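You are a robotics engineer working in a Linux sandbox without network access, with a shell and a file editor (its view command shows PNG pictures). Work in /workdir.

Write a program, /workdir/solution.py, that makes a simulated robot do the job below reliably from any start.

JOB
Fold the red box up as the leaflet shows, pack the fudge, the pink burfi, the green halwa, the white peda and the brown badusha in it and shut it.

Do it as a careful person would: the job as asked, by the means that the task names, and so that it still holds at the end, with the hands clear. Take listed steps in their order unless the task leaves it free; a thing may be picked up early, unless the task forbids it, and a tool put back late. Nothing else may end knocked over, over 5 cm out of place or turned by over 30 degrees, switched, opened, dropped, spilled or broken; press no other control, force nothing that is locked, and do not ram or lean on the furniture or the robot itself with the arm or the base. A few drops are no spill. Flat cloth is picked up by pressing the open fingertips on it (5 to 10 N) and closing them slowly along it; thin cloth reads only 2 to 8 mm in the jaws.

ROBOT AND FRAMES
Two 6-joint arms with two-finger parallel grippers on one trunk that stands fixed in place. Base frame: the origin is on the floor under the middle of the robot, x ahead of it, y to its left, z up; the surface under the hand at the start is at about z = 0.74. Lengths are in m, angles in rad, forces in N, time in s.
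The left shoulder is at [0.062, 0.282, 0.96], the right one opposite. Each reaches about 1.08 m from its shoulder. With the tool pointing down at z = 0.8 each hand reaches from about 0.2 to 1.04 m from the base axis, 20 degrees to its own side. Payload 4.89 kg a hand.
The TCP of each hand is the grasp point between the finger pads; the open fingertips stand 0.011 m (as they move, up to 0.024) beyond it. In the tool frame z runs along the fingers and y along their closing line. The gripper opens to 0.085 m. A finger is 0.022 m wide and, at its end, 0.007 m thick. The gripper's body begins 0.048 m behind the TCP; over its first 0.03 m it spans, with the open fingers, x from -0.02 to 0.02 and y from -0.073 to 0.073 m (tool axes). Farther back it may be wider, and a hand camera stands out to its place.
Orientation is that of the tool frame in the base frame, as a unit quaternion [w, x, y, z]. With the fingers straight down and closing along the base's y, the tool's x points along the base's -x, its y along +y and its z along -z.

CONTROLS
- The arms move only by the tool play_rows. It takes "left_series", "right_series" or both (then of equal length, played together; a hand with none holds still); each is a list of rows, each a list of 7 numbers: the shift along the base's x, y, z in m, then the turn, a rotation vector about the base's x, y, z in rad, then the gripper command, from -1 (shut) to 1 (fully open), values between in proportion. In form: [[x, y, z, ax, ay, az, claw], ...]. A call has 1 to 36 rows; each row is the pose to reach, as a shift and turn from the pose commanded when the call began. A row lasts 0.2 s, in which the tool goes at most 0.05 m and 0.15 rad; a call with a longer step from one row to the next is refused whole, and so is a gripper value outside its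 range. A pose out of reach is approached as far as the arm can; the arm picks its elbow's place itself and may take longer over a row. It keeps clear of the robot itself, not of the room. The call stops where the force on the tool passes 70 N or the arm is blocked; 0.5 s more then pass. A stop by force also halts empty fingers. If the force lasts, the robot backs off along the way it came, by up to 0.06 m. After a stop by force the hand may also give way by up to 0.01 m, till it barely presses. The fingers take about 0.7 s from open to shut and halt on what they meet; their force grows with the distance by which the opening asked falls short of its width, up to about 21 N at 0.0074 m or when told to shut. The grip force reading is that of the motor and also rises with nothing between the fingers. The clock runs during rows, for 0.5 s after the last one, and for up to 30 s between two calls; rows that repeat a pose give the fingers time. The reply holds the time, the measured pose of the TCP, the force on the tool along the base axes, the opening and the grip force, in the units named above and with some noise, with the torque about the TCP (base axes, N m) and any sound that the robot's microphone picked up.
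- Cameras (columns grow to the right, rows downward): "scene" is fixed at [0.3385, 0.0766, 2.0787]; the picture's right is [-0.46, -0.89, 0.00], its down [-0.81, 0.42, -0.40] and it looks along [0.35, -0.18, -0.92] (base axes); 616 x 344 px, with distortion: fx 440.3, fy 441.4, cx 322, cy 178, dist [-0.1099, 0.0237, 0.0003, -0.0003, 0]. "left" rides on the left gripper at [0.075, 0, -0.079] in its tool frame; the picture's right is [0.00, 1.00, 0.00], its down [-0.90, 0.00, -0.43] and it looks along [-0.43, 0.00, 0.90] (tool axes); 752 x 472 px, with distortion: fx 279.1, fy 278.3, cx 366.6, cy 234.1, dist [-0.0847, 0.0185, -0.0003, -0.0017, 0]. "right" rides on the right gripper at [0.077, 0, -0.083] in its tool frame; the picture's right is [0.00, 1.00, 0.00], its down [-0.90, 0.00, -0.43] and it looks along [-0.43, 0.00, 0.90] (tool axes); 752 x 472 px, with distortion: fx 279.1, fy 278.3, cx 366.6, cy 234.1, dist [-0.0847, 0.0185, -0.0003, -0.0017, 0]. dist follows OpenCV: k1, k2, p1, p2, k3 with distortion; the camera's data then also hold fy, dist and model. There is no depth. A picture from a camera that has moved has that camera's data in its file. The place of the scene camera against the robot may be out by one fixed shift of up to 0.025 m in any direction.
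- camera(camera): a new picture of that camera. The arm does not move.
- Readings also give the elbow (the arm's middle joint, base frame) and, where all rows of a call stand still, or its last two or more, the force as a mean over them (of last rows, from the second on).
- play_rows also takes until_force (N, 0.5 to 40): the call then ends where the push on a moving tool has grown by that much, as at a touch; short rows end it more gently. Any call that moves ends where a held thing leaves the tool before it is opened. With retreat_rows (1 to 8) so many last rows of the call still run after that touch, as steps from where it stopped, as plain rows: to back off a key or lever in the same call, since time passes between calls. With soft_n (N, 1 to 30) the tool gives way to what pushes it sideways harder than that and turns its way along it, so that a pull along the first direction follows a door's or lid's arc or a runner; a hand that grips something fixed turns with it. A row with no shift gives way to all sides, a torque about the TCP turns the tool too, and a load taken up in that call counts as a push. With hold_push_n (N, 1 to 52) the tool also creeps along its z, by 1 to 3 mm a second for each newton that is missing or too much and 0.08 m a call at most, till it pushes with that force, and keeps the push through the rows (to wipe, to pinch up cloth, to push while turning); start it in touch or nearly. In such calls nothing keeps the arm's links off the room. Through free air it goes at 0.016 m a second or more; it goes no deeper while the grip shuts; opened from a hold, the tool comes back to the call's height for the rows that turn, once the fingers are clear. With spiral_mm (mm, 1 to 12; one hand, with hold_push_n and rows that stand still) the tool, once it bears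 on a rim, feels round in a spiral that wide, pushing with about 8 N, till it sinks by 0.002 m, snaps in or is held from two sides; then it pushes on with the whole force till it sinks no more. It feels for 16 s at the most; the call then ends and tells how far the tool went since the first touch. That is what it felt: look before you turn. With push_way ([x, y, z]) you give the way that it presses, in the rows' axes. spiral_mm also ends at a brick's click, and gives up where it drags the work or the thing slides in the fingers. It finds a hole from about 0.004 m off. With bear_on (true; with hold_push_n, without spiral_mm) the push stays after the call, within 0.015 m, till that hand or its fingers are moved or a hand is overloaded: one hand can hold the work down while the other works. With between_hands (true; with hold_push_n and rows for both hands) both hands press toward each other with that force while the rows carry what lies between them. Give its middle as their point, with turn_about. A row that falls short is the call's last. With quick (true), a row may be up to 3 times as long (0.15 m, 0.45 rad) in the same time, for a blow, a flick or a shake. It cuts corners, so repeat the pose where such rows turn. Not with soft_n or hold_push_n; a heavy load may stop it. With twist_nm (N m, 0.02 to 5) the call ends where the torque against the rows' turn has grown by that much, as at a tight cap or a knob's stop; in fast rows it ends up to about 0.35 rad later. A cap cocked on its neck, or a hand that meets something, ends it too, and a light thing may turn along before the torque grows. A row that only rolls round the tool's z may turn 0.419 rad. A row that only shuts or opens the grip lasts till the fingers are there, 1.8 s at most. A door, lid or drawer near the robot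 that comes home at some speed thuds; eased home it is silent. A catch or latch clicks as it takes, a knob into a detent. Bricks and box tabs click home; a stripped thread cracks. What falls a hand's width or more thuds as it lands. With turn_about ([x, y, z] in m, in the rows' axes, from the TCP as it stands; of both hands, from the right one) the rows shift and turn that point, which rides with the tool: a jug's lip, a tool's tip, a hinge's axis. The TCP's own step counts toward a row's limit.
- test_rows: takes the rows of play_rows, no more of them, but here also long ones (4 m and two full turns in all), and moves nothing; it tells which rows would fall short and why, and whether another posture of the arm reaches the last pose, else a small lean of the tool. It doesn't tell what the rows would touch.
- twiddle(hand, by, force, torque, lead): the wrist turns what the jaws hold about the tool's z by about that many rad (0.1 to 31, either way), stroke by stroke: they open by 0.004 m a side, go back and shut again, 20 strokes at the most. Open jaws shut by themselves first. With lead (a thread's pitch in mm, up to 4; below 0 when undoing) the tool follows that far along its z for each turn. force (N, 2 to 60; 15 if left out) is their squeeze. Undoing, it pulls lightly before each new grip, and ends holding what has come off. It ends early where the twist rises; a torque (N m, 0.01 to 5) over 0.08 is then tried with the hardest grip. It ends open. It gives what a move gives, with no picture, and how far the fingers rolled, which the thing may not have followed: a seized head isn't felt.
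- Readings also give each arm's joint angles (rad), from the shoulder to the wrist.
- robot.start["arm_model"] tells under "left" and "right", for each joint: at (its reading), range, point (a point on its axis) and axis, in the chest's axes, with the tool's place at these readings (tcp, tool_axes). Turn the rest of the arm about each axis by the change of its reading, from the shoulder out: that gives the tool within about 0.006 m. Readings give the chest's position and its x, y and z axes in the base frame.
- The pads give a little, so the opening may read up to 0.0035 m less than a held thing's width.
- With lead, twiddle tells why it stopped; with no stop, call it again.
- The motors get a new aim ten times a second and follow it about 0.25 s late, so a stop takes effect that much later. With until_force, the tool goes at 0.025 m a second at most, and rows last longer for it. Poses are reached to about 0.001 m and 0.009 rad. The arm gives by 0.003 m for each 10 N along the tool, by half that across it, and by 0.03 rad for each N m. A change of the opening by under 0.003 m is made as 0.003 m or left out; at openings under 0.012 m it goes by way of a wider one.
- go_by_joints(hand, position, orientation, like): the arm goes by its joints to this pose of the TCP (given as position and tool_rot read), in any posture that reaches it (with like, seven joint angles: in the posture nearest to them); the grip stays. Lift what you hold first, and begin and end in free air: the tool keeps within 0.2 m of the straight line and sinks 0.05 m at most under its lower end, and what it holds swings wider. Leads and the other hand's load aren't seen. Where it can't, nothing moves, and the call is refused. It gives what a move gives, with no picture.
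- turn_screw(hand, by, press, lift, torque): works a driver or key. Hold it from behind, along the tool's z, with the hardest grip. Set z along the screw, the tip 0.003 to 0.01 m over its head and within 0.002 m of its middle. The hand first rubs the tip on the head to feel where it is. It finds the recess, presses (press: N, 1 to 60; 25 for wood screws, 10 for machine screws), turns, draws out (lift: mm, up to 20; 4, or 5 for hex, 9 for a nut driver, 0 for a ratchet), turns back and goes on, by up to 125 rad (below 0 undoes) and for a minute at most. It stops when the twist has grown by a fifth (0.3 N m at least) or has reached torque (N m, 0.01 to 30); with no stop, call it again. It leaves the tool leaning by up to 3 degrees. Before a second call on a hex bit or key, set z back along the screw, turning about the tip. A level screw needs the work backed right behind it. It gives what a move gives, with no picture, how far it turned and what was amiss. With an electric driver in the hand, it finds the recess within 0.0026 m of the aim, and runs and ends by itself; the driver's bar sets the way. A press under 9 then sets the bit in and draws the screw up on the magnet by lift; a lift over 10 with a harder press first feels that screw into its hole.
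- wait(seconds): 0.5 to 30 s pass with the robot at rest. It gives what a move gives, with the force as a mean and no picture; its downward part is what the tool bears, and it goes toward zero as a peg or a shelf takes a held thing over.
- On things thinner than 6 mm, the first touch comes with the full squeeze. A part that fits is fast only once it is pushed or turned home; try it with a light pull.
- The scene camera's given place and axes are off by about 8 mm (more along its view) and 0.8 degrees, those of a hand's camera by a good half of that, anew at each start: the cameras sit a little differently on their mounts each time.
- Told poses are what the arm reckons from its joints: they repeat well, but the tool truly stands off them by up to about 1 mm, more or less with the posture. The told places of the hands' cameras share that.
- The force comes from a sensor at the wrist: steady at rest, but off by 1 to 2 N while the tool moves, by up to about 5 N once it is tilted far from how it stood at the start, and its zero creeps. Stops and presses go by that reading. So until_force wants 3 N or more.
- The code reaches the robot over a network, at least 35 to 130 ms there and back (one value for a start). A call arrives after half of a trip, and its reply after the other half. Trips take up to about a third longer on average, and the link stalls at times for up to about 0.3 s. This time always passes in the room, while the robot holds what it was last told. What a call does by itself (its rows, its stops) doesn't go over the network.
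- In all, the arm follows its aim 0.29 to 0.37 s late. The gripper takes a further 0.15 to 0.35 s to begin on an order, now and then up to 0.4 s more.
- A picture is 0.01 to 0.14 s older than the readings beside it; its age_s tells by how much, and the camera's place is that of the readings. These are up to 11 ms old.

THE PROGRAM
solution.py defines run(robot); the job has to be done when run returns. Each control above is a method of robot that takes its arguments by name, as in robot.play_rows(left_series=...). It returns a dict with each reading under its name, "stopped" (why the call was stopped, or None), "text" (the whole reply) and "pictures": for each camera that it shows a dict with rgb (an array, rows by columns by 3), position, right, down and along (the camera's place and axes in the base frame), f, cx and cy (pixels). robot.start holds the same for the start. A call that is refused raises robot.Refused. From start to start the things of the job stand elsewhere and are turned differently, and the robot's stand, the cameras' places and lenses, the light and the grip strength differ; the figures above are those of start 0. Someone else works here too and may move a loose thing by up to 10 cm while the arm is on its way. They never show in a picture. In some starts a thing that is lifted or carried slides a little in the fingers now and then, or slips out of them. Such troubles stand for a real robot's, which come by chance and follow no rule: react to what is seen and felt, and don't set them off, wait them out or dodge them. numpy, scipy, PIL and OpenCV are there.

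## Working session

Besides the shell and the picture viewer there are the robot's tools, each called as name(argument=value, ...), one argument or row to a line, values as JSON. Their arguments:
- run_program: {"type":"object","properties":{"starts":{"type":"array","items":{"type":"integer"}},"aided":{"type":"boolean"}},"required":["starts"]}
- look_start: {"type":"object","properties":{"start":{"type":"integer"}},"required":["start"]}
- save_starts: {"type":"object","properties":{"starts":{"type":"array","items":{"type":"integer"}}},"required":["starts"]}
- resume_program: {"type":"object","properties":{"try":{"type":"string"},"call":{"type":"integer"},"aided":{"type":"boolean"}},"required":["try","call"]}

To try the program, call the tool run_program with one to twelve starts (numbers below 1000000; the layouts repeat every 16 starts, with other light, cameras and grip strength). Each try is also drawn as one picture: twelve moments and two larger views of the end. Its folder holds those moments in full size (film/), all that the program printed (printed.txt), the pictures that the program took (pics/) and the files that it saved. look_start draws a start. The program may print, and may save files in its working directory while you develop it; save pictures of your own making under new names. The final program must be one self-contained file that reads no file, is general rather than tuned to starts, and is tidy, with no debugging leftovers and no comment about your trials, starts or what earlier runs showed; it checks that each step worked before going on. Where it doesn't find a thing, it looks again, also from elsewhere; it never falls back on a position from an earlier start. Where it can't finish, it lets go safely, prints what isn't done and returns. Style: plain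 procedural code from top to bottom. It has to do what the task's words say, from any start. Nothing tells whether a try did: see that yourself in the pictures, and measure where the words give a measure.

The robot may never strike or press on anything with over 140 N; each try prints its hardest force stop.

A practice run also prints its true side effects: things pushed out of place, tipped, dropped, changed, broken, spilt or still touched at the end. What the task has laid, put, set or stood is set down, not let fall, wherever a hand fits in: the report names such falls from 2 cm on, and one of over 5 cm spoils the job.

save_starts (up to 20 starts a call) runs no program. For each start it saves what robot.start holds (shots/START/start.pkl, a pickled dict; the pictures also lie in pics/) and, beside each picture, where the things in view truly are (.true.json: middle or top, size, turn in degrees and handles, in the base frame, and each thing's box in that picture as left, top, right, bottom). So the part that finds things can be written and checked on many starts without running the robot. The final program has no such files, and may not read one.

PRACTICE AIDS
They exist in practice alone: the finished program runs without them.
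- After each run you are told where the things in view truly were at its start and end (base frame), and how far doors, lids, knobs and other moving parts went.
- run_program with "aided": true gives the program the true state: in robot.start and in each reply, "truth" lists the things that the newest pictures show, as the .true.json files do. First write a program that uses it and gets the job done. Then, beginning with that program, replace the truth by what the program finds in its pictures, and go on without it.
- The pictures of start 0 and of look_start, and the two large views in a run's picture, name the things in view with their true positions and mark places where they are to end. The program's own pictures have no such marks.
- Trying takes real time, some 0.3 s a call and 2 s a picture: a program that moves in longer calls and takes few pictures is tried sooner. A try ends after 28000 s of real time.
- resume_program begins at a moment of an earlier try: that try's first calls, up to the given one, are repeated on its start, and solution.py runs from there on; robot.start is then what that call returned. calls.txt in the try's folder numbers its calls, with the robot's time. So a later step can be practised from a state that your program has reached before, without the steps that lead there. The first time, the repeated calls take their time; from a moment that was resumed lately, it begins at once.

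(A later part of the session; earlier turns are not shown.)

```bash
cd /workdir && cat src/10_motion.py src/40_pack.py
```

```text
"""Fold the sweet box as its leaflet shows, pack the five sweets in it and shut it.

Places on the box are given in its own frame, in mm: u runs from the front wall (-) to the lid (+),
v across it (+ away from the robot) and z up from the table. Azimuths are degrees from u toward v.
"""
import cv2
import numpy as np
from scipy.optimize import least_squares
from scipy.spatial.transform import Rotation

HANDS = ("left", "right")
UP = np.array([0.0, 0.0, 1.0])
DOWN = np.diag([-1.0, 1.0, -1.0])
SHOULDERS = {"left": np.array([0.06, 0.42, 0.96]), "right": np.array([0.06, -0.42, 0.96])}
TABLE_Z = 0.74
FULL_OPEN = 85.0

world = {}


class Trouble(Exception):
    """A step that did not work and cannot be put right."""


# ---------------------------------------------------------------- geometry

def sin(degrees):
    return np.sin(np.radians(degrees))


def cos(degrees):
    return np.cos(np.radians(degrees))


def heading(azimuth):
    return np.array([cos(azimuth), sin(azimuth), 0.0])


def ray(elevation):
    return np.array([cos(elevation), 0.0, sin(elevation)])


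def turn(axis, degrees):
    return Rotation.from_rotvec(np.radians(degrees) * np.asarray(axis, float)).as_matrix()


def turn_between(start, end):
    return Rotation.from_matrix(end @ start.T).as_rotvec()


def wrap(degrees, period=360.0):
    return (degrees + period / 2) % period - period / 2


def box_axes():
    return turn(UP, world["box"][2])


def on_box(point, box=None):
    """The base-frame place of a point given in mm in the frame of the box, which stands at (x, y, yaw)."""
    x, y, yaw = world["box"] if box is None else box
    return np.array([x, y, world["table"]]) + np.asarray(point, float) @ turn(UP, yaw).T / 1000


def in_box(place):
    return (np.asarray(place) - on_box([0, 0, 0])) @ box_axes() * 1000


def apart(one, other):
    """How far apart, in mm, two poses of the box put its ends."""
    ends = [[-140, 0, 0], [280, 0, 0]]
    return np.linalg.norm(on_box(ends, one) - on_box(ends, other), axis=1).max() * 1000


def follow(pose, before, after):
    """A hand's pose at the box, taken along as the box goes from one pose to another."""
    spin = turn(UP, after[2] - before[2])
    return on_box([0, 0, 0], after) + spin @ (pose[0] - on_box([0, 0, 0], before)), spin @ pose[1], pose[2]


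def attitude(camera, lean=0.0, toward=0.0, yaw=None):
    """Tool axes with the camera on the side `camera` and the wrist leaning by `lean` to the side `toward`."""
    yaw = world["box"][2] if yaw is None else yaw
    return turn(heading(yaw + toward + 90), lean) @ turn(UP, yaw + camera + 180) @ DOWN


def tip_reach(opening):
    """How far the fingertips stand beyond the TCP, in m, at this opening in mm."""
    return np.interp(opening, [0, 20, 42.5, 65, 85], [0.024, 0.0236, 0.0217, 0.0174, 0.011])


def tip_drop(axes, normal=UP):
    """How far, in mm, the middle of the shut fingertips stands off a face (normal in base axes) that they touch."""
    across, thick = abs(axes[:, 0] @ normal), abs(axes[:, 1] @ normal)
    return 6 * across + 6.5 * thick + 5 * (1 - np.sqrt(max(0.0, 1 - across ** 2)))


def tips_at(point, axes, opening=0.0):
    """The pose (TCP, axes, opening) that has the middle between the fingertips at this point of the box."""
    return on_box(point) - axes[:, 2] * tip_reach(opening), axes, opening


def above(pose, height):
    """The pose, raised as far as it takes to have the fingertips `height` mm over the table."""
    return np.array([*pose[0][:2], max(pose[0][2], world["table"] + height / 1000 + 0.024)]), *pose[1:]


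def spare_reach(hand, pose):
    """How much farther, in m, the arm could stretch from this pose."""
    wrist = pose[0] - pose[1][:, 2] * 0.242 - SHOULDERS[hand]
    offset = np.sign(SHOULDERS[hand][1]) * np.arcsin(0.134 / np.hypot(*wrist[:2]))
    normal = heading(np.degrees(np.arctan2(wrist[1], wrist[0]) + offset) + 90)
    wrist, link = wrist - normal * (wrist @ normal), np.cross(normal, pose[1][:, 2])
    return 0.817 - min(np.linalg.norm(wrist + link * sign / np.linalg.norm(link)) for sign in (-0.1, 0.1))


# ---------------------------------------------------------------- moving the arms

def measured(hand):
    reply = world["reply"]
    w, x, y, z = reply[hand + "_tool_rot"]
    return np.array(reply[hand + "_position"]), Rotation.from_quat([x, y, z, w]).as_matrix()


def tips(hand):
    """Where the fingertips are, in the frame of the box."""
    place, axes = measured(hand)
    return in_box(place + axes[:, 2] * tip_reach(opening_of(hand)))


def opening_of(hand):
    return world["reply"][hand + "_grip_width"] * 1000


def grip_force(hand):
    return world["reply"][hand + "_finger_force"]


def force(hand):
    return np.array(world["reply"][hand + "_ft_force"])


def resync(hand):
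    """Take the measured pose for the commanded one, where the two have come apart."""
    place, axes = measured(hand)
    aim, aim_axes, opening = world[hand]
    if np.linalg.norm(turn_between(axes, aim_axes)) < 0.02:
        axes = aim_axes
    world[hand] = (place if np.linalg.norm(place - aim) > 0.0012 else aim, axes, opening)


def play(routes, step=40.0, swing=7.5, loaded=False, **options):
    """Lead each hand of `routes` through its poses, in rows of at most `step` mm and `swing` degrees.

    `loaded` says that the hands end up bearing on something. Returns why the move was stopped, or None.
    """
    rows = {hand: [] for hand in routes}
    last = {hand: world[hand] for hand in routes}
    for index in range(max(len(route) for route in routes.values())):
        goal = {hand: route[min(index, len(route) - 1)] for hand, route in routes.items()}
        shift = {hand: goal[hand][0] - last[hand][0] for hand in routes}
        spin = {hand: turn_between(last[hand][1], goal[hand][1]) for hand in routes}
        need = [max(np.linalg.norm(shift[hand]) * 1000 / step, np.degrees(np.linalg.norm(spin[hand])) / swing)
                for hand in routes]
        count = max(1, int(np.ceil(max(need) - 1e-6)))
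        for hand in routes:
            for part in np.arange(1, count + 1) / count:
                rows[hand].append((last[hand][0] + shift[hand] * part,
                                   Rotation.from_rotvec(spin[hand] * part).as_matrix() @ last[hand][1], goal[hand][2]))
        last = goal
    for first in range(0, len(next(iter(rows.values()))), 36):
        series = {}
        for hand in routes:
            place, axes, _ = world[hand]
            batch = rows[hand][first:first + 36]
            series[hand + "_series"] = [[*map(float, p - place), *map(float, turn_between(axes, a)),
                                         float(np.clip(2 * o / FULL_OPEN - 1, -1, 1))] for p, a, o in batch]
            world[hand] = batch[-1]
        world["reply"] = reply = world["robot"].play_rows(**series, **options)
        world["heard"] += reply["text"]
        for hand in routes:
            if reply["stopped"] or not loaded or "hold_push_n" in options:
                resync(hand)
        if reply["stopped"]:
            return reply["stopped"]
    return None


def move(hand, *poses, **options):
    return play({hand: poses}, **options)


def shifted(hand, shift):
    """The hand's commanded pose, shifted by so many mm along the axes of the box."""
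    place, axes, opening = world[hand]
    return place + box_axes() @ np.asarray(shift, float) / 1000, axes, opening


def go(hand, *poses, **options):
    """A move through free air that has to arrive."""
    stopped = move(hand, *poses, **options)
    if not stopped and np.linalg.norm(measured(hand)[0] - poses[-1][0]) > 0.0012:
        stopped = move(hand, poses[-1])
    if stopped or np.linalg.norm(measured(hand)[0] - poses[-1][0]) > 0.004:
        raise Trouble(f"the {hand} hand did not get to its place ({stopped or 'out of reach'})")


def work(hand, *poses, **options):
    """A move that bears on the card. Where the card leaves the fingers, which ends a call, it goes on from there."""
    for _ in range(4):
        if not move(hand, *poses, loaded=True, **options):
            return
        if "left the tool" not in world["reply"]["text"]:
            break
        poses = poses[np.argmin([np.linalg.norm(pose[0] - world[hand][0]) for pose in poses]):]
    raise Trouble(f"the {hand} hand was blocked")


def travel(hand, pose, height=110.0):
    """Rise till the fingertips are `height` mm over the table, cross over and come down to the pose."""
    go(hand, above(world[hand], height), above(pose, height), pose)


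def set_jaws(hand, opening):
    move(hand, (*world[hand][:2], float(opening)), loaded=True)


def feel(hand, way, reach, newtons=4.0):
    """Creep up to `reach` mm along `way` (box axes) till the fingers touch something."""
    return bool(move(hand, shifted(hand, np.asarray(way, float) * reach), step=1.5, until_force=newtons))


def push_way(way):
    return [float(part) for part in box_axes() @ way / np.linalg.norm(way)]


def bear_down(hand, newtons):
    """Leave the hand pressing down, and ease off the sideways push that the arm's give adds to that."""
    options = dict(hold_push_n=newtons, push_way=push_way(-UP), bear_on=True)
    move(hand, *[world[hand]] * 6, **options)
    sideways = box_axes().T @ force(hand) * [1, 1, 0]
    if np.linalg.norm(sideways) > 3:
        eased = shifted(hand, sideways * 0.25)
        move(hand, *[eased] * 4, **options)


def let_up(hand, height=45.0):
    move(hand, shifted(hand, UP * height), step=10)


# ---------------------------------------------------------------- packing

SLOTS = {  # name: u and v in the box, the azimuth of the hand's camera there, and how far the hand may lean that way
    "fudge": (1, -2, -90, 36),
    "pink burfi": (52, 0, 180, 26),
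    "green halwa": (-47, 0, 180, 8),
    "white peda": (2, -43, -90, 10),
    "brown badusha": (2, 42, -90, 26),
}
FLOOR = 3.0


def sweet_pose(name, place, camera, lean, opening):
    """The pose that has the jaws round a sweet that lies on `place`. `camera` is an azimuth of the base frame."""
    axes = attitude(camera, lean, camera, 0)
    middle = place + UP * (SWEETS[name][2] / 2 + lean / 15) / 1000
    return middle - axes[:, 2] * (tip_reach(SWEETS[name][0]) - 0.005), axes, SWEETS[name][0] + opening


def lying_at(name):
    x, y, _ = world["sweets"][name]
    return np.array([x, y, world["table"] + TRAY_TOP / 1000])


def slot_pose(name, lean):
    u, v, side, most = SLOTS[name]
    return sweet_pose(name, on_box([u, v, FLOOR + 2]), world["box"][2] + side, min(lean, most), 0)


def off_slot(name):
    return np.hypot(*(in_box(lying_at(name))[:2] - SLOTS[name][:2]))


def finger_room(name, camera, lean):
    """How far, in mm, a hand round this sweet stays clear of the other sweets and of the box's walls."""
    others = np.vstack([sweet_outline(other, pose[2]) + lying_at(other) for other, pose in world["sweets"].items()
                        if other != name])
    room = []
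    for points, beside, beyond in ((others, 11 + lean / 4, 18), (on_box(RIMS["base"][0] * 0.95), 16 + lean, 38)):
        across, along, _ = np.abs((points - lying_at(name)) @ turn(UP, camera)).T * 1000
        room.append(np.maximum(across - beside, along - SWEETS[name][0] / 2 - beyond).min())
    return min(room)


def plan_grip(name):
    """The hand that is to take this sweet, the azimuth of its camera and its lean."""
    def cost(choice):
        hand, camera, lean = choice
        poses = above(sweet_pose(name, lying_at(name), camera, lean, 0), 45), above(slot_pose(name, lean), 70)
        shoulder = SHOULDERS[hand] - lying_at(name)
        twist = abs(wrap(camera - np.degrees(np.arctan2(shoulder[1], shoulder[0]))))
        return (sum(max(0, 18 - spare_reach(hand, pose) * 1000) ** 2 for pose in poses) / 2
                + max(0, 12 - finger_room(name, camera, lean)) * 5 + lean * 0.5 + max(0, lean - SLOTS[name][3])
                + twist * 0.1 + max(0, twist - 130) * 10 + 30 * (hand == "right"))

    pitch = 15 if name in ROUND else 90 if SWEETS[name][0] == SWEETS[name][1] else 180
    cameras = world["sweets"][name][2] + 90 + np.arange(0, 360, pitch)
    return min(((hand, camera, lean) for hand in HANDS for camera in cameras for lean in range(0, 37, 3)), key=cost)


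def hover_over(name):
    """Bring a hand just above the sweet, and find the sweet from there. Returns the plan for the grip."""
    for _ in range(6):
        start = lying_at(name)
        hand, camera, lean = plan_grip(name)
        park("left" if hand == "right" else "right")
        hover = above(sweet_pose(name, start, camera, lean, 12), 58)
        move(hand, above(world[hand], 75), above(hover, 75 if hand == "left" else 200), hover)
        if find_sweets(take(hand, "scene"), [name]):
            search_table(name)
            continue
        plan = plan_grip(name)
        if np.linalg.norm(lying_at(name) - start) < 0.012 and plan[0] == hand and abs(wrap(plan[1] - camera)) < 50:
            return plan
    raise Trouble(f"the {name} does not lie still")


def search_table(name):
    stand_back()
    for shift in ([0.06, -0.1, -0.06], [-0.16, 0.06, 0], [0, 0, 0]):
        if not find_sweets(take("left", "right", "scene"), [name], 0.6):
            return
        play({hand: [(world[hand][0] + shift, DOWN, 0.0)] for hand in HANDS})
    raise Trouble(f"the {name} is not to be seen")


def holds_sweet(hand):
    return grip_force(hand) > 0.6


def grip_lightly(hand, name):
    """Close on the sweet, a little tighter each time, till the grip is firm or the sweet begins to give."""
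    length = SWEETS[name][0]
    for asked in length - np.arange(1.4, 4, 0.5):
        set_jaws(hand, length + 3)
        set_jaws(hand, asked)
        give = length - opening_of(hand)
        if grip_force(hand) > (1.0 if give > 0.9 else 2.2):
            return
        if give > 1.9:
            break
    raise Trouble(f"the fingers have missed the {name}")


def set_down(hand, pose):
    """Lower the sweet in this hand toward the pose till it rests, and let it go."""
    pose = (*pose[:2], world[hand][2])
    move(hand, above(world[hand], 70), above(pose, 70), above(pose, 30), step=15, loaded=True)
    move(hand, pose, step=1.5, until_force=3)
    set_jaws(hand, pose[2] + 8)
    world["taken from"] = None
    move(hand, above(world[hand], 75), step=15)


def pack_sweet(name):
    """Take a sweet, carry it low over the table, lift it over the wall and set it down in its place in the box."""
    drag_box()
    let_go()
    hand, camera, lean = hover_over(name)
    if np.abs(in_box(lying_at(name))[:2]).max() < 66 and (off_slot(name) < 12 or finger_room(name, camera, lean) < 0):
        return
    grip = sweet_pose(name, lying_at(name), camera, lean, 12)
    go(hand, above(grip, 58))
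    if move(hand, grip, step=5, until_force=4) and np.linalg.norm(measured(hand)[0] - grip[0]) > 0.004:
        raise Trouble(f"the fingers met something beside the {name}")
    grip_lightly(hand, name)
    world["taken from"] = hand, world[hand]
    low, high = above(world[hand], 42), above((*slot_pose(name, lean)[:2], world[hand][2]), 70)
    parts = [part for part in np.linspace(0, 1, 21)
             if np.abs(in_box(low[0] + low[1][:, 2] * 0.02 + (high[0] - low[0]) * part)[:2]).max() > 165]
    outside = low[0] + (high[0] - low[0]) * [1, 1, 0] * max(parts, default=0), *low[1:]
    if move(hand, low, outside, above(outside, 70), high, step=20, loaded=True) or not holds_sweet(hand):
        world["sweets"][name] = (*on_box(tips(hand))[:2], world["sweets"][name][2])
        raise Trouble(f"the {name} slipped out of the fingers")
    start = world["box"]
    look()
    if apart(start, world["box"]) > 15 or not world["taken from"]:
        raise Trouble("the box was moved")
    set_down(hand, slot_pose(name, lean))
    world["sweets"][name] = (*on_box([*SLOTS[name][:2], 0])[:2], world["box"][2] + SLOTS[name][2] + 90)
    if find_sweets(take("left", "right", "scene"), [name], 0.025):
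        raise Trouble(f"the {name} is not in its place in the box")
```

```bash
cd /workdir && cat src/20_see.py src/22_sweets.py
```

```text
# ---------------------------------------------------------------- pictures

def digest(camera, picture):
    """A picture with its colours taken relative to the table's, which cancels the light and the camera's cast."""
    view = dict(camera=camera, place=np.array(picture["position"]),
                axes=np.column_stack([picture[key] for key in ("right", "down", "along")]),
                focal=np.array([picture["f"], picture.get("fy", picture["f"])]),
                middle=np.array([picture["cx"], picture["cy"]]), dist=picture.get("dist", np.zeros(5)))
    rgb = np.asarray(picture["rgb"], np.float32) + 1
    top = np.stack(np.meshgrid(np.arange(0.62, 0.98, 0.005), np.arange(-0.6, 0.4, 0.005), world["table"]), -1)
    colours = sample(rgb, project(view, top[:, :, 0])).reshape(-1, 3)
    colours = colours[(colours[:, 0] < 1.35 * colours[:, 1]) & (colours[:, 1] > 60)]
    if len(colours) > 100:
        world["white"][camera] = np.median(colours[colours[:, 1] >= np.median(colours[:, 1])], axis=0)
    tint = rgb / world["white"].get(camera, np.percentile(rgb, 90, axis=(0, 1))).astype(np.float32)
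    smooth = cv2.GaussianBlur(tint, (0, 0), 0.8)
    bright = smooth[..., 1]
    warm, blue = np.log(smooth[..., 0] / bright), np.log(smooth[..., 2] / bright)
    red = (warm > 0.5) & (blue > -0.2) & (smooth[..., 0] > 0.14)
    table = (np.abs(warm) < 0.12) & (blue > -0.2) & (blue < 0.08) & (bright > 0.4)
    view.update(tint=tint, bright=bright, warm=warm, blue=blue, redness=tint[..., 0] - tint[..., 1],
                box=red.astype(np.float32) - table)
    return view


def take(*cameras):
    return [digest(camera, world["robot"].camera(camera=camera)["pictures"][camera]) for camera in cameras]


def project(view, points, mount=None):
    """The pixels of base-frame points. `mount` (mm and degrees) is how far the camera sits off its told place."""
    mount = world["mounts"][view["camera"]] if mount is None else mount
    local = (points - view["place"]) @ view["axes"] - mount[:3] / 1000
    local = local @ Rotation.from_rotvec(np.radians(mount[3:])).as_matrix()
    x, y = np.moveaxis(local[..., :2] / np.maximum(local[..., 2:], 0.005), -1, 0)
    k1, k2, p1, p2, k3 = view["dist"]
    r2 = np.minimum(x * x + y * y, 4.0)
    scale = 1 + r2 * (k1 + r2 * (k2 + r2 * k3))
    skew = 2 * np.clip(p1 * y + p2 * x, -0.02, 0.02)
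    return np.stack([x * (scale + skew) + p2 * r2, y * (scale + skew) + p1 * r2], -1) * view["focal"] + view["middle"]


def sample(image, pixels):
    return cv2.remap(image, np.clip(pixels, -9, 9999).astype(np.float32), None, cv2.INTER_LINEAR)


def filled(outlines, size):
    mask = np.zeros(size, np.uint8)
    for outline in outlines:
        cv2.fillPoly(mask, [np.round(np.clip(outline, -4000, 4000) * 8).astype(np.int32)], 1, shift=3)
    return mask


CELL = 0.004
PLAN = np.stack(np.meshgrid(np.arange(0.3, 1.3, CELL), np.arange(-0.85, 0.7, CELL), indexing="ij"), -1)


def from_above(view, image, height=0.0):
    """An image of this view, laid out on the cells of PLAN at `height` mm over the table."""
    level = np.full((*PLAN.shape[:2], 1), world["table"] + height / 1000)
    return sample(image, project(view, np.concatenate([PLAN, level], -1)))


def stencil(outlines, half):
    """Outlines (base x, y about their thing's origin) as a mask of cells, with the origin in its middle."""
    count = int(half / CELL)
    return filled([outline[:, 1::-1] / CELL + count for outline in outlines], (2 * count + 1,) * 2).astype(np.float32)


def matches(plan, mask):
    return cv2.filter2D(plan, -1, mask, borderType=cv2.BORDER_CONSTANT)


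# ---------------------------------------------------------------- the box as hinged panels

def both_halves(*half):
    return [*half, *[(u, -v) for u, v in half[::-1]]]


SIDES = {-1: "near", 1: "far"}
ENDS = {-1: "front", 1: "back"}
WING = [(138.7, 72), (142.5, 83), (150, 92), (163, 102), (186.5, 114.5), (262, 114.5), (278.2, 72)]
EAR = [(78.5, 79.5), (137.4, 79.5), (137.4, 115.5), (117.5, 125.5), (78.5, 125.5)]
PANELS = {  # name: the panel it hangs on, a point of the crease, the azimuth away from the crease, the outline
    "base": (None, (0, 0), 0, both_halves((-81.9, 76.5), (81.9, 76.5))),
    "front wall": ("base", (-81.9, 0), 180, both_halves((-132.8, 77.5), (-81.9, 77.5))),
    "wall top": ("front wall", (-132.8, 0), 180, both_halves((-139.7, 73.5), (-132.8, 73.5))),
    "inner wall": ("wall top", (-139.7, 0), 180,
                   both_halves((-188.5, 25), (-191.7, 25), (-191.7, 59), (-188.5, 59), (-188.5, 72.5), (-139.7, 72.5))),
    "back wall": ("base", (81.9, 0), 0, both_halves((81.9, 76), (133, 76))),
    "lid": ("back wall", (133, 0), 0, both_halves((133, 72), (285, 72))),
    "flap": ("lid", (285, 0), 0, both_halves((285, 66.7), (327.5, 55))),
    **{f"{name} wing": ("lid", (0, 72 * side), 90 * side, [(u, v * side) for u, v in WING])
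       for side, name in SIDES.items()},
    **{f"{name} side": ("base", (0, 76.5 * side), 90 * side,
                        [(u, v * side) for u, v in ((-78.5, 76.5), (78.5, 76.5), (78.5, 127.5), (-78.5, 127.5))])
       for side, name in SIDES.items()},
    **{f"{name} {place} ear": (f"{name} side", (78.5 * end, 0), 90 - 90 * end, [(u * end, v * side) for u, v in EAR])
       for side, name in SIDES.items() for end, place in ENDS.items()},
}


def rim_marks(outline, pitch=5.0):
    """Points along an outline, on the card's middle plane, and the outline's direction at each."""
    corners = np.array([(u, v, 1.5) for u, v in outline])
    points, ways = [], []
    for start, end in zip(corners, np.roll(corners, -1, axis=0)):
        length = np.linalg.norm(end - start)
        count = int(np.ceil(length / pitch))
        points += [start + (end - start) * part for part in (np.arange(count) + 0.5) / count]
        ways += [(end - start) / length] * count
    return np.array(points), np.array(ways)


RIMS = {name: rim_marks(panel[3]) for name, panel in PANELS.items()}
CORNERS = {name: np.array([(u, v, 1.5) for u, v in panel[3]]) for name, panel in PANELS.items()}


def panel_frames(box, bends):
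    """For each panel the axes and the origin that take its flat points (mm) into the base frame."""
    frames = {}
    for name, (parent, crease, out, _) in PANELS.items():
        if parent is None:
            frames[name] = turn(UP, box[2]), on_box([0, 0, 0], box)
            continue
        axes, origin = frames[parent]
        bent, crease = axes @ turn(heading(out - 90), bends[name]), np.array([*crease, 1.5]) / 1000
        frames[name] = bent, origin + (axes - bent) @ crease
    return frames


def on_face(frame, points, eye):
    """Flat points of a panel in the base frame, on the face of the card that is turned to `eye`."""
    axes, origin = frame
    return origin + (points + UP * 1.5 * np.sign((eye - origin) @ axes[:, 2] - 0.0015)) @ axes.T / 1000


def silhouette(view, frames):
    outlines = [project(view, on_face(frames[name], CORNERS[name], view["place"])) for name in PANELS]
    return filled(outlines, view["box"].shape)


def cover(views, box, bends):
    """The red pixels, less the table's, that the box would cover."""
    frames = panel_frames(box, bends)
    return sum(cv2.sumElems(cv2.copyTo(view["box"], silhouette(view, frames)))[0] for view in views)


def search_box(views, box, yaws, reach):
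    """The pose, within `reach` of `box` and turned by one of `yaws`, at which the box covers most red."""
    plans = [from_above(view, view["box"]) for view in views]
    near = np.hypot(*np.moveaxis(PLAN - box[:2], -1, 0)) < reach
    best = (-np.inf, box)
    for yaw in box[2] + np.asarray(yaws):
        frames, total = panel_frames((*box[:2], yaw), world["bends"]), 0
        for view, plan in zip(views, plans):
            eye, shadows = view["place"], []
            for name in PANELS:
                points = on_face(frames[name], CORNERS[name], eye) - eye
                stretch = np.clip((world["table"] - eye[2]) / np.minimum(points[:, 2:], -1e-3), 0, 3)
                shadows.append((eye + points * stretch)[:, :2] - box[:2])
            total = total + matches(plan, stencil(shadows, 0.4))
        cell = np.unravel_index(np.argmax(np.where(near, total, -np.inf)), near.shape)
        best = max(best, (total[cell], (*PLAN[cell], wrap(yaw))))
    return best[1]


def search_bends(views, box, bends, names):
    """Try each of the named creases at all angles, and keep the one that covers most red."""
    bends = dict(bends)
    for name in names:
        angles = np.append(bends[name], np.arange(-10.0 if "ear" in name else 0.0, 121, 6))
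        scores = [cover(views, box, {**bends, name: angle}) - 3 * abs(angle - bends[name]) for angle in angles]
        bends[name] = angles[np.argmax(scores)]
    return bends


def edge_marks(view, frames, reach):
    """For the rim points on the box's silhouette: where, within `reach` pixels across the rim, the red ends."""
    mask = silhouette(view, frames)
    points, ahead = (np.concatenate([on_face(frames[name], RIMS[name][0] + RIMS[name][1] * step, view["place"])
                                     for name in PANELS]) for step in (0, 1))
    pixels = project(view, points)
    along = project(view, ahead) - pixels
    outward = along[:, ::-1] * [1, -1] / (np.linalg.norm(along, axis=1, keepdims=True) + 1e-9)

    def across(image, steps):
        return sample(image, pixels[:, None] + outward[:, None] * np.asarray(steps, float)[None, :, None])

    outward *= np.where(across(mask, [2.5]) > 0, -1, 1)
    clear = (across(mask, [-3, -1.5, 2, 4, 6]) == [1, 1, 0, 0, 0]).all(axis=1)
    steps = np.arange(-reach - 4, reach + 4.1, 0.5)
    kind, redness, bright = (across(view[key], steps) for key in ("box", "redness", "bright"))
    drop = redness[:, 6:-10] - redness[:, 10:-6]
    fits = (kind[:, 3:-13] > 0.5) & (kind[:, 14:-2] < 0.5) & (np.minimum(bright[:, 13:-3], bright[:, 16:]) > 0.33)
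    peak = np.argmax(drop * fits * (1 - 0.3 * np.abs(steps[8:-8]) / reach), axis=1)
    rows = np.arange(len(peak))
    around = np.clip(peak[:, None] + np.arange(-3, 4), 0, drop.shape[1] - 1)
    weights = np.maximum(drop[rows[:, None], around] - 0.4 * drop[rows, peak, None], 1e-6)
    offset = (weights * steps[8:-8][around]).sum(axis=1) / weights.sum(axis=1)
    keep = np.flatnonzero(clear & fits[rows, peak] & (drop[rows, peak] > 0.06))
    return keep, outward[keep], (pixels + outward * offset[:, None])[keep]


def fit_box(views, box, bends, free=(), calibrate=()):
    """Fit the box's pose, the `free` creases and the mounts of the cameras in `calibrate` to the red edges.

    Returns the pose, the creases' angles and the count of edge points that agree with them.
    """
    def unpack(values):
        mounts = dict(zip(calibrate, values[3 + len(free):].reshape(-1, 6)))
        return (*values[:2] / 1000, values[2]), {**bends, **dict(zip(free, values[3:]))}, {**world["mounts"], **mounts}

    def misses(values):
        pose, angles, mounts = unpack(values)
        frames, gaps = panel_frames(pose, angles), []
        for view, (keep, outward, found) in zip(views, marks):
            points = np.concatenate([on_face(frames[name], RIMS[name][0], view["place"]) for name in PANELS])[keep]
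            gap = ((project(view, points, mounts[view["camera"]]) - found) * outward).sum(axis=1) / (reach / 8)
            gaps.append(np.sign(gap) * np.sqrt(np.log1p(gap ** 2)))
        return np.concatenate([*gaps, (values - expected) / spread])

    expected = np.array([box[0] * 1000, box[1] * 1000, box[2], *[bends[name] for name in free], *[0] * 6 * len(calibrate)])
    spread = np.array([8, 8, 3, *[8] * len(free), *[2, 2, 2, 0.2, 0.2, 0.2] * len(calibrate)])
    values = np.concatenate([expected[:3 + len(free)], *[world["mounts"][camera] for camera in calibrate]])
    for reach in (14, 8, 4):
        frames = panel_frames(*unpack(values)[:2])
        marks = [edge_marks(view, frames, reach) for view in views]
        fit = least_squares(misses, values, x_scale=spread, max_nfev=12, ftol=1e-4)
        values, world["mounts"] = fit.x, unpack(fit.x)[2]
    return *unpack(values)[:2], int((np.abs(fit.fun[:-len(values)]) < 1.3).sum())


# ---------------------------------------------------------------- the sweets and the table

SWEETS = {  # name: length, breadth and height in mm, and the logs of red and of blue over green
    "fudge": (56, 30, 22, 0.22, -0.62),
    "pink burfi": (36, 36, 20, 0.2, 0.13),
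    "green halwa": (46, 30, 21, -0.28, -0.61),
    "white peda": (39, 39, 18, 0.0, 0.0),
    "brown badusha": (46, 46, 21, 0.39, -0.46),
}
ROUND = ("white peda", "brown badusha")
TRAY_TOP = 4.0


def sweet_colour(view, name):
    """1 where a pixel has this sweet's colour, -1 where it has another, 0 where it is as dark as the fingers."""
    gaps = {other: np.hypot((view["warm"] - warm) / 0.14, (view["blue"] - blue) / (0.1 + 0.4 * abs(blue)))
            for other, (*_, warm, blue) in SWEETS.items()}
    like = (gaps[name] < 1.15) & (gaps[name] <= np.minimum.reduce(list(gaps.values())))
    like = like * np.clip(view["bright"] * 8 - 1, 0, 1)
    return np.where(view["tint"].max(axis=2) > 0.3, 2 * like - 1, 0).astype(np.float32)


def sweet_outline(name, yaw, margin=0.0):
    """The sweet's outline about its middle, in m along the base axes."""
    half = np.array([*SWEETS[name][:2], 0]) / 2 + margin
    unit = [heading(angle) for angle in range(0, 360, 20)] if name in ROUND else [[1, 1, 0], [-1, 1, 0], [-1, -1, 0], [1, -1, 0]]
    return (unit * half) @ turn(UP, yaw).T / 1000


def find_peda(views, near, reach):
    """The peda is as white as the table. It is told by its pistachio, a green spot with white all round it."""
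    steps = np.arange(-reach, reach, 0.0015)
    level = world["table"] + (TRAY_TOP + SWEETS["white peda"][2] + 1) / 1000
    cells = np.stack(np.meshgrid(near[0] + steps, near[1] + steps, level), -1)[:, :, 0]
    ring = np.float32(np.abs(np.hypot(*np.mgrid[-9:10, -9:10]) - 7.5) < 1.5)
    best = (0.07, None)
    for view in [view for view in views if view["camera"] in HANDS]:
        pixels = project(view, cells)
        warm, blue, bright = (sample(view[key], pixels) for key in ("warm", "blue", "bright"))
        green = cv2.GaussianBlur(np.minimum(-blue, -4 * warm), (0, 0), 1.2)
        score = green - 2 * matches(np.hypot(warm, blue) + np.float32(bright < 0.42), ring / ring.sum())
        cell = np.unravel_index(np.argmax(score * (off_edge(cells) > 0)), score.shape)
        if score[cell] > best[0]:
            best = score[cell], (*cells[cell][:2], 0.0)
    return best[1]


def find_sweet(views, name, near, reach):
    """The sweet's pose (x, y, yaw) within `reach` of `near`, or None if no such thing shows there."""
    if name == "white peda":
        return find_peda(views, near, reach)
    colours = [sweet_colour(view, name) for view in views]
    height = SWEETS[name][2]
    plans = [from_above(view, colour, TRAY_TOP + 0.7 * height) for view, colour in zip(views, colours)]
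    plan = sum(plans) / np.maximum(sum(np.abs(plan) for plan in plans), 1)
    allowed = (np.hypot(*np.moveaxis(PLAN - near[:2], -1, 0)) < reach) & (off_edge(PLAN) > 0.01)
    best = (-np.inf,)
    for yaw in [0] if name in ROUND else range(0, 180, 15):
        core, body, halo = (stencil([sweet_outline(name, yaw, margin)], 0.06) for margin in (-4, 4, 14))
        score = matches(plan, core / core.sum() - (halo - body) / (halo - body).sum())
        cell = np.unravel_index(np.argmax(np.where(allowed, score, -np.inf)), score.shape)
        best = max(best, (score[cell], *PLAN[cell], yaw))
    if best[0] < 0.7:
        return None

    def covered(pose):
        foot = sweet_outline(name, pose[2], -0.5) + [pose[0], pose[1], world["table"] + TRAY_TOP / 1000]
        total = 0.0
        for view, colour in zip(views, colours):
            pixels = np.clip(project(view, np.vstack([foot, foot + UP * (height - 1) / 1000])), -900, 1900)
            corner = np.floor(pixels.min(axis=0))
            mask = filled([cv2.convexHull(np.float32(pixels - corner) * 3 + 1)], np.int32(np.ptp(pixels, axis=0)[::-1] + 2) * 3)
            mask = cv2.resize(np.float32(mask), None, fx=1 / 3, fy=1 / 3, interpolation=cv2.INTER_AREA)
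            total += (mask * sample(colour, np.stack(np.indices(mask.shape)[::-1], -1) + corner)).sum()
        return total

    pose = np.array(best[1:], float)
    steps = np.diag([0.001, 0.001, 2.0])[:2 if name in ROUND else 3]
    for size in (4, 2, 2, 1, 1, 0.5, 0.5):
        for step in steps * size:
            pose = max((pose, pose + step, pose - step), key=covered)
    return tuple(pose)


def off_edge(places):
    """How far places (base x, y) lie behind the table's near edge."""
    x, angle = world["edge"]
    return (np.asarray(places)[..., :2] - [x, 0]) @ heading(angle)[:2]


def find_edge(views):
    """The table's near edge: its x at y = 0, and the azimuth that leads from it straight across the table."""
    steps = 0
    for view in views:
        table, other = (from_above(view, np.float32(view["box"] == kind)) for kind in (-1, 0))
        steps = steps + np.roll(table, -2, axis=0) * np.roll(other, 2, axis=0)
    cells = PLAN[0, :, 1]
    columns = np.flatnonzero((cells > -0.6) & (cells < 0.3))
    lines = [(x, angle) for x in np.arange(0.42, 0.78, CELL) for angle in np.arange(-15, 15.1, 0.5)]
    return max(lines, key=lambda line: steps[
        np.round((line[0] - cells[columns] * np.tan(np.radians(line[1])) - PLAN[0, 0, 0]) / CELL).astype(int).clip(0), columns].sum())
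```

```bash
cd /workdir && cat src/25_look.py src/50_shut.py src/60_run.py dev/wrap.py dev/exp.py dev/resume.py dev/state.py; cat lg
```

```text
# ---------------------------------------------------------------- keeping track of the things

def sees_box(views, box, bends):
    """Whether the pictures show red, and hardly any table, where the box is taken to be."""
    frames = panel_frames(box, bends)
    inside = np.concatenate([view["box"][silhouette(view, frames) > 0] for view in views])
    return (inside > 0).sum() > 1500 and (inside < 0).sum() < 0.15 * (inside > 0).sum()


def bent_creases():
    """The creases that have been bent and are still free to spring."""
    return [name for name, angle in world["bends"].items() if angle and name not in world["locked"]]


def look(*creases):
    """Find the box anew, wherever it has got to, and measure the named creases."""
    for yaws, reach in ((range(-24, 25, 6), 0.16), (range(0, 360, 6), 0.6), (range(0, 360, 6), 0.6)):
        views = take("left", "right", "scene")
        box, bends = world["box"], world["bends"]
        found = search_box(views, box, yaws, reach)
        if apart(found, box) > 12:
            found = search_box(views, found, range(-4, 5, 2), 0.04)
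            box = max((box, found), key=lambda pose: cover(views, pose, bends))
        bends = search_bends(views, box, bends, creases)
        box, bends, count = fit_box(views, box, bends, sorted({*creases, *bent_creases()}))
        if count > 80 and sees_box(views, box, bends):
            world["box"] = box
            world["bends"].update({name: bends[name] for name in creases})
            return views
        if reach > 0.5:
            stand_back()
        creases = [name for name in PANELS if name not in world["locked"]]
    raise Trouble("the box is not to be seen")


def stand_back():
    """Let go, and take both hands up to where their cameras have the whole table in view."""
    if world["taken from"] and holds_sweet(world["taken from"][0]):
        set_down(*world["taken from"])
    for hand in HANDS:
        if opening_of(hand) > 1.5 and grip_force(hand) > 1:
            set_jaws(hand, min(opening_of(hand) + 20, FULL_OPEN))
    world.update({"pinching": False, "holding": None, "taken from": None})
    play({hand: [above(world[hand], 240)] for hand in HANDS}, step=25)
    play({"left": [(np.array([0.8, 0.17, 1.12]), DOWN, 0.0)], "right": [(np.array([0.74, -0.27, 1.12]), DOWN, 0.0)]})


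def park(hand):
    """Take a hand out of the other's way, to a place beyond its own end of the box from which it sees the box."""
    pose = tips_at([300 if hand == "right" else -330, -40, 240], attitude(-90))
    if np.linalg.norm(world[hand][0] - pose[0]) > 0.03:
        move(hand, above(world[hand], 200), pose)


def overlook(*creases, u=60.0):
    """Look at the box with the right hand's camera from high above it."""
    pose = tips_at([u, 60, 200], attitude(-90))
    move("right", above(world["right"], 130), above(pose, 130))
    return look(*creases)


def reach_for(hand, pose, height=110.0):
    """Travel to a pose at the box while nothing holds it, with another look from just above."""
    start = world["box"]
    move(hand, above(world[hand], height), above(pose, height))
    look()
    if apart(start, world["box"]) > 15:
        raise Trouble("the box was moved")
    travel(hand, follow(pose, start, world["box"]), height)


def find_sweets(views, names, reach=0.14):
    """Find these sweets anew, each near where it was seen last. Returns those that do not show."""
    found = {name: find_sweet(views, name, np.array(world["sweets"][name]), reach) for name in names}
    world["sweets"].update({name: pose for name, pose in found.items() if pose})
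    return [name for name in names if not found[name]]


def note_tray(views):
    """The tray lies under the row of sweets. Keep points along its rim, and the sweets' own places."""
    middle = find_sweet(views, "green halwa", np.array([0.85, 0.1]), 0.7)
    if middle is None:
        return False
    world["sweets"] = dict.fromkeys(SWEETS, middle)
    if set(find_sweets(views, SWEETS, 0.24)) - {"white peda"}:
        return False
    places = np.array([pose[:2] for pose in world["sweets"].values()])
    along, across = np.linalg.svd(places - places.mean(axis=0))[2]
    rim = rim_marks(both_halves((-150, 60), (150, 60)), 10)[0][:, :2] / 1000
    world["tray"] = np.vstack([(places.min(axis=0) + places.max(axis=0)) / 2 + rim @ [along, across], places])
    return True


def survey():
    """Find the blank, the table's near edge and the tray."""
    first = [digest(camera, picture) for camera, picture in world["robot"].start["pictures"].items()]
    stand_back()
    for shift in (0.07, -0.16, 0.0):
        views = take("left", "right", "scene")
        world["edge"] = find_edge(first + views)
        box = search_box(views, (0.75, -0.15, 0.0), range(0, 360, 6), 0.7)
        world["box"] = fit_box(views, box, world["bends"], calibrate=("left", "right", "scene"))[0]
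        if sees_box(views, world["box"], world["bends"]) and note_tray(views):
            return
        play({hand: [(world[hand][0] + [shift, 0, 0], DOWN, 0.0)] for hand in HANDS})
    raise Trouble("the blank or a sweet is not to be seen")


def calibrate():
    """Work out how the cameras sit on their mounts, from views of the flat blank with the hands turned two ways."""
    for _ in range(3):
        views = []
        for left, right in (((-215, 0, 0), (330, 0, 180)), ((-150, 50, -90), (90, 70, -90))):
            poses = {"left": tips_at([*left[:2], 170], attitude(left[2], 15, 215)),
                     "right": tips_at([*right[:2], 180], attitude(right[2]))}
            play({hand: [above(world[hand], 130), poses[hand]] for hand in HANDS})
            before = world["box"]
            views += look()
        if apart(before, world["box"]) < 10:
            for _ in range(2):
                world["box"] = fit_box(views, world["box"], world["bends"], calibrate=("left", "right", "scene"))[0]
            return
    raise Trouble("the blank does not lie still")


# ---------------------------------------------------------------- where to work

BLANK = [(-138, 138, 128), (-192, 328, 78), (138, 280, 115)]


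def clearance(box, zones):
    """How far, in mm, the tray stays off these zones (from u, to u, half width) of a box at this pose."""
    u, v = ((world["tray"] - box[:2]) @ turn(UP, box[2])[:2, :2] * 1000).T
    return min(np.maximum.reduce([low - u, u - high, np.abs(v) - half]).min() for low, high, half in zones)


def best_place(duties, zones, depths, y):
    """The pose of the box, near this y and along the table's edge, at which the hands reach all their `duties`
    and the tray is out of the `zones`. `depths` are the distances from the edge to choose from, the best first."""
    def cost(box):
        spare = min(spare_reach(hand, follow(pose, world["box"], box)) for hand, pose in duties) * 1000
        return (max(0, 25 - spare) ** 2 + max(0, -clearance(box, zones)) ** 2 * 0.5 + abs(box[1] - y) * 300
                + abs(off_edge(box[:2]) - depths[0]) * 3000 + abs(box[2] + 90 - angle) * 8)

    x, angle = world["edge"]
    places = [(x + (depth - side * sin(angle)) / cos(angle), side, angle - 90 + skew)
              for depth in depths for side in np.arange(-0.4, y + 0.05, 0.015) for skew in (-10, -5, 0, 5)]
    return min(places, key=cost)


def way_round(goal, zones):
    """Poses that take the box to `goal` without pushing the tray."""
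    start = np.array(world["box"])
    goal = np.array([*goal[:2], start[2] + wrap(goal[2] - start[2])])

    def route(aside):
        via = (start + goal) / 2 + [0, -aside, 0]
        count = int(apart(start, goal) / 30 + aside / 0.015) + 1
        return [a + (b - a) * part for a, b in ((start, via), (via, goal)) for part in np.arange(1, count + 1) / count]

    return max((route(aside) for aside in np.arange(0, 0.13, 0.02)),
               key=lambda poses: min(8, *[clearance(pose, zones) for pose in poses]))


# ---------------------------------------------------------------- shutting

LID_HINGE = np.array([85.5, 0.0, 52.3])


def sweep_lid():
    """Push the back wall up and the lid two thirds over, against the left hand in front of the box."""
    reach_for("left", tips_at([-90, 0, 25], rolling_axes(50, 15)), 90)
    route = [tips_at(ray(angle) * 204.5 + [93, 0, -16.5], attitude(0)) for angle in range(15, 91, 5)]
    for angle in range(10, 61, 5):
        axes, normal = attitude(0, np.interp(angle, [10, 55], [0, 40]), 0), ray(angle)
        touch = [81.9, 0, 52.4] + ray(90 + angle) * np.interp(angle, [10, 60], [135, 80]) + normal * 1.5
        route.append(tips_at(touch + normal * tip_drop(axes, box_axes() @ normal), axes))
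    travel("right", tips_at([325, 0, 40], attitude(0)), 200)
    work("right", *route[:19], step=10)
    if move("right", *route[19:], step=5, until_force=12):
        raise Trouble("the lid's wings do not go into the box")
    world["bends"].update({"back wall": 90.0, "lid": 58.0})


def corner_pose(lid, flap, clear=0.0):
    """The left hand with one pad on the lid and one on its flap, when the lid points at the elevation `lid`
    and the flap is bent by `flap`."""
    crease = LID_HINGE + 152 * ray(lid)
    on_lid = crease - 30 * ray(lid) + 1.5 * ray(lid - 90)
    on_flap = crease + 22 * ray(lid + flap) + 1.5 * ray(lid + flap - 90)
    span = on_lid - on_flap
    axes = rolling_axes(np.degrees(np.arctan2(span[2], span[0])), 15)
    middle = (on_lid + on_flap) / 2 + UP * (tip_drop(rolling_axes(0, 15)) + clear)
    return tips_at(middle, axes, float(np.linalg.norm(span)))


def tuck_flap():
    """Take the lid over with the left hand, bend its flap in behind the front wall and press it home.

    The right hand stands behind the back wall meanwhile, so that the box can't give way.
    """
    go("left", shifted("left", [-45, 0, 0]), shifted("left", [-45, 0, 120]), corner_pose(150, 50, 30))
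    look("lid")
    work("left", corner_pose(150, 50, 30), corner_pose(150, 50), corner_pose(154, 55), step=6)
    axes = attitude(0, 25, 0)
    stop = np.array([86.2 + tip_drop(axes, box_axes()[:, 0]), 0, 34])
    go("right", shifted("right", [40, 0, 15]), tips_at(stop + [25, 0, 50], axes), tips_at(stop + [25, 0, 0], axes))
    work("right", tips_at(stop, axes), step=4)
    stages = (155, 65), (156, 75), (157, 85), (158, 95), (159, 103), (163, 103), (167, 103)
    work("left", *[corner_pose(lid, flap) for lid, flap in stages], step=2)
    on_lid = LID_HINGE + 122 * ray(167) + 1.5 * ray(77)
    work("left", *[tips_at(on_lid - 20 * ray(lean) + UP * 1.7, rolling_axes(lean, 15), 40) for lean in (25, 15, 5, -3)], step=5)
    feel("left", -UP, 32, 9)
    home = tips("left")[2] < 62
    let_up("left", 70)
    go("right", shifted("right", [30, 0, 0]), shifted("right", [30, 0, 100]))
    if not home:
        raise Trouble("the lid's flap did not go in behind the front wall")


def shut_lid():
    drag_box()
    let_go()
    park("right")
    sweep_lid()
    tuck_flap()
    world["bends"].update({"back wall": 88.0, "lid": 92.0, "flap": 87.0})
    stand_back()
    look("back wall", "lid")
    if world["bends"]["back wall"] + world["bends"]["lid"] < 172:
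        raise Trouble("the lid does not stay shut")


# ---------------------------------------------------------------- the job

STEPS = [
    ("laying the blank out", lay_out),
    *[(f"folding the {SIDES[side]} side", fold_side, side) for side in SIDES],
    *[(f"folding the {SIDES[side]} {ENDS[end]} ear", fold_ear, end, side) for end, side in ((1, -1), (1, 1), (-1, 1), (-1, -1))],
    ("raising the front wall", raise_front),
    ("rolling the inner wall over", roll_front),
    ("locking the inner wall", click_front),
    ("drawing the box to the tray", bring_over),
    *[(f"folding the lid's {SIDES[side]} wing", fold_wing, side) for side in SIDES],
    ("folding the lid's flap", fold_flap),
    *[(f"setting the {SIDES[side]} back ear", crimp_ear, side) for side in SIDES],
    ("raising the back wall", raise_back_wall),
    ("pressing the front wall home", seat_front),
    *[(f"packing the {name}", pack_sweet, name) for name in SWEETS],
    ("shutting the lid", shut_lid),
]


def run(robot):
    world.update({"robot": robot, "reply": robot.start, "table": TABLE_Z, "heard": "", "white": {},
                  "holding": None, "pinching": False, "taken from": None,
                  "mounts": {camera: np.zeros(6) for camera in (*HANDS, "scene")},
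                  "bends": dict.fromkeys(PANELS, 0.0), "locked": ["base"]})
    world.update({hand: (*measured(hand), FULL_OPEN) for hand in HANDS})
    to_do = list(STEPS)
    try:
        survey()
        while to_do:
            persist(*to_do[0][1:])
            to_do.pop(0)
        print("The box is folded, packed and shut.")
    except (Trouble, robot.Refused) as trouble:
        print(f"Stopped, since {trouble}. Not done: {', '.join(step[0] for step in to_do)}.")
        stand_back()


# ================= development wrapper =================
import pickle, sys
np.set_printoptions(suppress=True, linewidth=200)
TRUE = {}
SHORTN = {'right side': 'RS', 'left side': 'LS', 'right front ear': 'RFE', 'left front ear': 'LFE', 'right back ear': 'RBE', 'left back ear': 'LBE',
          'front wall': 'FW', 'wall top': 'WT', 'inner wall': 'IW', 'back wall': 'BW', 'lid': 'LID', 'lid flap': 'FLAP', 'right lid wing': 'RW', 'left lid wing': 'LW'}
LOG = []
class Spy:
    def __init__(s, robot):
        s.r = robot; s.start = robot.start; s.Refused = robot.Refused; s.n = OFFSET; s.shown = {}
        s.take(robot.start)
    def take(s, r):
        for t in r.get('truth', []): TRUE[t['name']] = t
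    def __getattr__(s, name):
        f = getattr(s.r, name)
        def call(**kw):
            r = f(**kw); s.n += 1; s.take(r)
            fr = sys._getframe(1); names = []
            while fr and fr.f_code.co_name != 'run':
                if fr.f_code.co_name not in ('play', 'move', 'go', 'work', '<listcomp>'): names.append(fr.f_code.co_name)
                fr = fr.f_back
            line = '%d t%.0f %s ' % (s.n, r.get('clock', 0), '<'.join(names[:2]))
            if name == 'camera':
                pickle.dump(dict(pic=r['pictures'][kw['camera']], truth=r.get('truth'), box=world.get('box'), reply={k: v for k, v in world['reply'].items() if k not in ('pictures', 'truth')}, by=names), open('c%03d.pkl' % s.n, 'wb'))
                line += 'CAM ' + kw['camera'] + ' '
            elif 'box' in world:
                for h in HANDS:
                    if h + '_series' in kw or name == 'wait':
                        w, x, y, z = r[h + '_tool_rot']; A = Rotation.from_quat([x, y, z, w]).as_matrix()
                        p = in_box(np.array(r[h + '_position']) + A[:, 2] * tip_reach(r[h + '_grip_width'] * 1000))
                        line += '%s(%.1f %.1f %.1f) F(%.1f %.1f %.1f) ' % (h[0], *p, *(box_axes().T @ r[h + '_ft_force']))
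                        if r[h + '_grip_width'] > 0.001: line += 'w%.1f g%.1f ' % (r[h + '_grip_width'] * 1000, r[h + '_finger_force'])
            for t in r.get('truth', []):
                if t['name'] == 'red box' and 'box' in world: v = '(%.0f %.0f %.0f y%.0f t%.0f)' % (*in_box(t['centre']), wrap(t['yaw'] + 90 - world['box'][2]), t['tilt']); k = 'box'
                elif 'now' in t: v = '%d' % round(t['now']); k = SHORTN.get(t['name'][8:], t['name'])
                else: continue
                if s.shown.get(k, '0') != v: line += '%s=%s ' % (k, v); s.shown[k] = v
            extra = [l for l in r['text'].split('\n') if not l.startswith(('left_', 'right_', 'chest', 'clock', 'truth', 'pictures', 'taken')) and 'joints allow' not in l]
            line += ' '.join(extra).replace('the force on the tool changed by as much as was asked; the commanded pose now lies on the row\'s line, as far along as the tool got', 'touch').replace('stopped in row', 'STOP')[:170]
            if name != 'camera' or '=' in line: open('log.txt', 'a').write(line + '\n')
            return r
        return call

def see(*cams):
    for c in cams: world['robot'].camera(camera=c)

def angles():
    print({SHORTN[k[8:]]: round(t['now']) for k, t in TRUE.items() if 'now' in t and k[8:] in SHORTN})

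MINE = {'near side': 'right side', 'far side': 'left side', 'near front ear': 'right front ear', 'far front ear': 'left front ear', 'near back ear': 'right back ear', 'far back ear': 'left back ear',
        'flap': 'lid flap', 'near wing': 'right lid wing', 'far wing': 'left lid wing'}
def note(*a): open('log.txt', 'a').write(' '.join(map(str, a)) + '\n')
_look, _fit_box, _sees_box, _stand_back = look, fit_box, sees_box, stand_back
DBG = {}
def fit_box(*a, **k):
    r = _fit_box(*a, **k); DBG['count'] = r[2]; return r
def sees_box(views, box, bends):
    frames = panel_frames(box, bends)
    inside = np.concatenate([view["box"][silhouette(view, frames) > 0] for view in views])
    DBG['share'] = (inside < 0).sum() / max(1, (inside > 0).sum()); ok = _sees_box(views, box, bends)
    if not ok: note('  !! sees_box fails', DBG, np.round(box, 3))
    return ok
def look(*creases):
    views = _look(*creases); line = '  LOOK n%d s%.3f ' % (DBG['count'], DBG['share'])
    if 'red box' in TRUE:
        t = TRUE['red box']; line += 'err(%.1f %.1f y%.1f) ' % (*in_box(t['centre'])[:2], wrap(t['yaw'] + 90 - world['box'][2]))
    for n, a in world['bends'].items():
        t = TRUE.get('red box ' + MINE.get(n, n))
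        if n == 'base': continue
        if n in creases or (t and 'now' in t and abs(t['now'] - a) > 8): line += '%s %.0f/%s ' % (SHORTN[MINE.get(n, n)], a, t and round(t['now']))
    note(line); save_world(); return views
def save_world():
    pickle.dump({k: v for k, v in world.items() if k not in ('robot', 'reply')}, open('w%03d.pkl' % world['robot'].n, 'wb'))
def stand_back():
    e = sys.exc_info()[1]
    if e: note('  !! TROUBLE', e)
    _stand_back()
_find_sweets = find_sweets
def find_sweets(views, names, *a):
    r = _find_sweets(views, names, *a); line = '  SWEET '
    for n in names:
        p, t = world['sweets'][n], TRUE.get(n)
        if n in r: line += n + ' NONE '
        elif t: line += '%s err(%.1f %.1f y%.0f) at(%.0f %.0f %.0f t%.0f) ' % (n[-5:], (p[0] - t['centre'][0]) * 1000, (p[1] - t['centre'][1]) * 1000, 0 if n in ROUND else wrap(p[2] - t['yaw'], 90), *in_box(t['centre']), t['tilt'])
    note(line); save_world(); return r

_persist, _run = persist, run
import time
def persist(step, *a):
    world['step'] = [t[1:] for t in STEPS].index((step, *a)); save_world()
    note('STEP', world['step'], step.__name__, *a, 'call', world['robot'].n, 'cpu %.0f' % time.process_time())
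    try: _persist(step, *a)
    except Trouble as e:
        note('  !! FAILED', e); raise
    if world['step'] >= LAST: world['step'] += 1; save_world(); note('STEP', world['step'], 'end call', world['robot'].n); angles(); raise Done
class Done(Exception): pass
def run(robot):
    robot = Spy(robot)
    try:
        if STATE is None: return _run(robot)
        world.update(pickle.loads(STATE), robot=robot, reply=robot.start)
        if 'left_position' not in robot.start: world['reply'] = robot.wait(seconds=0.5)
        patch()
        try:
            for t in STEPS[world['step']:]: persist(*t[1:])
        except Trouble as e: print('FAILED', e); stand_back()
    except Done: pass

LAST = 99
def patch(): pass
import sys,glob,pickle,re
# resume.py -> fresh run; resume.py RUN STEP -> dev/state.py with the world as saved before that step; prints the call
if len(sys.argv)<2: open('/workdir/dev/state.py','w').write('\nSTATE = None; OFFSET = 0\n'); sys.exit()
d=glob.glob('/workdir/runs/'+sys.argv[1])[0]
n=int(re.search(r'^STEP %s .*call (\d+)'%sys.argv[2],open(d+'/log.txt').read(),re.M).group(1))
w=pickle.load(open(d+'/w%03d.pkl'%n,'rb')); w['step']=int(sys.argv[2])
open('/workdir/dev/state.py','w').write('\nSTATE = %r; OFFSET = %d\n' % (pickle.dumps(w),n))
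print(d.split('/')[-1],'call',n)

STATE = None; OFFSET = 0
#!/bin/bash
# lg RUN_START [from [to]] : log of a run ; lg s RUN : short form of all starts of a run
if [ "$1" = s ]; then for d in /workdir/runs/$2_*; do echo "== $d"; grep -E "^  !!|^place|^edge|^note|short|would|heard|passed|blocked" $d/log.txt | cut -c1-${3:-200}; cat $d/printed.txt | tail -5 | cut -c1-400; done; exit; fi
d=$(ls -d /workdir/runs/$1* | tail -1); sed -n "${2:-1},${3:-\$}p" $d/log.txt | cut -c1-170
```

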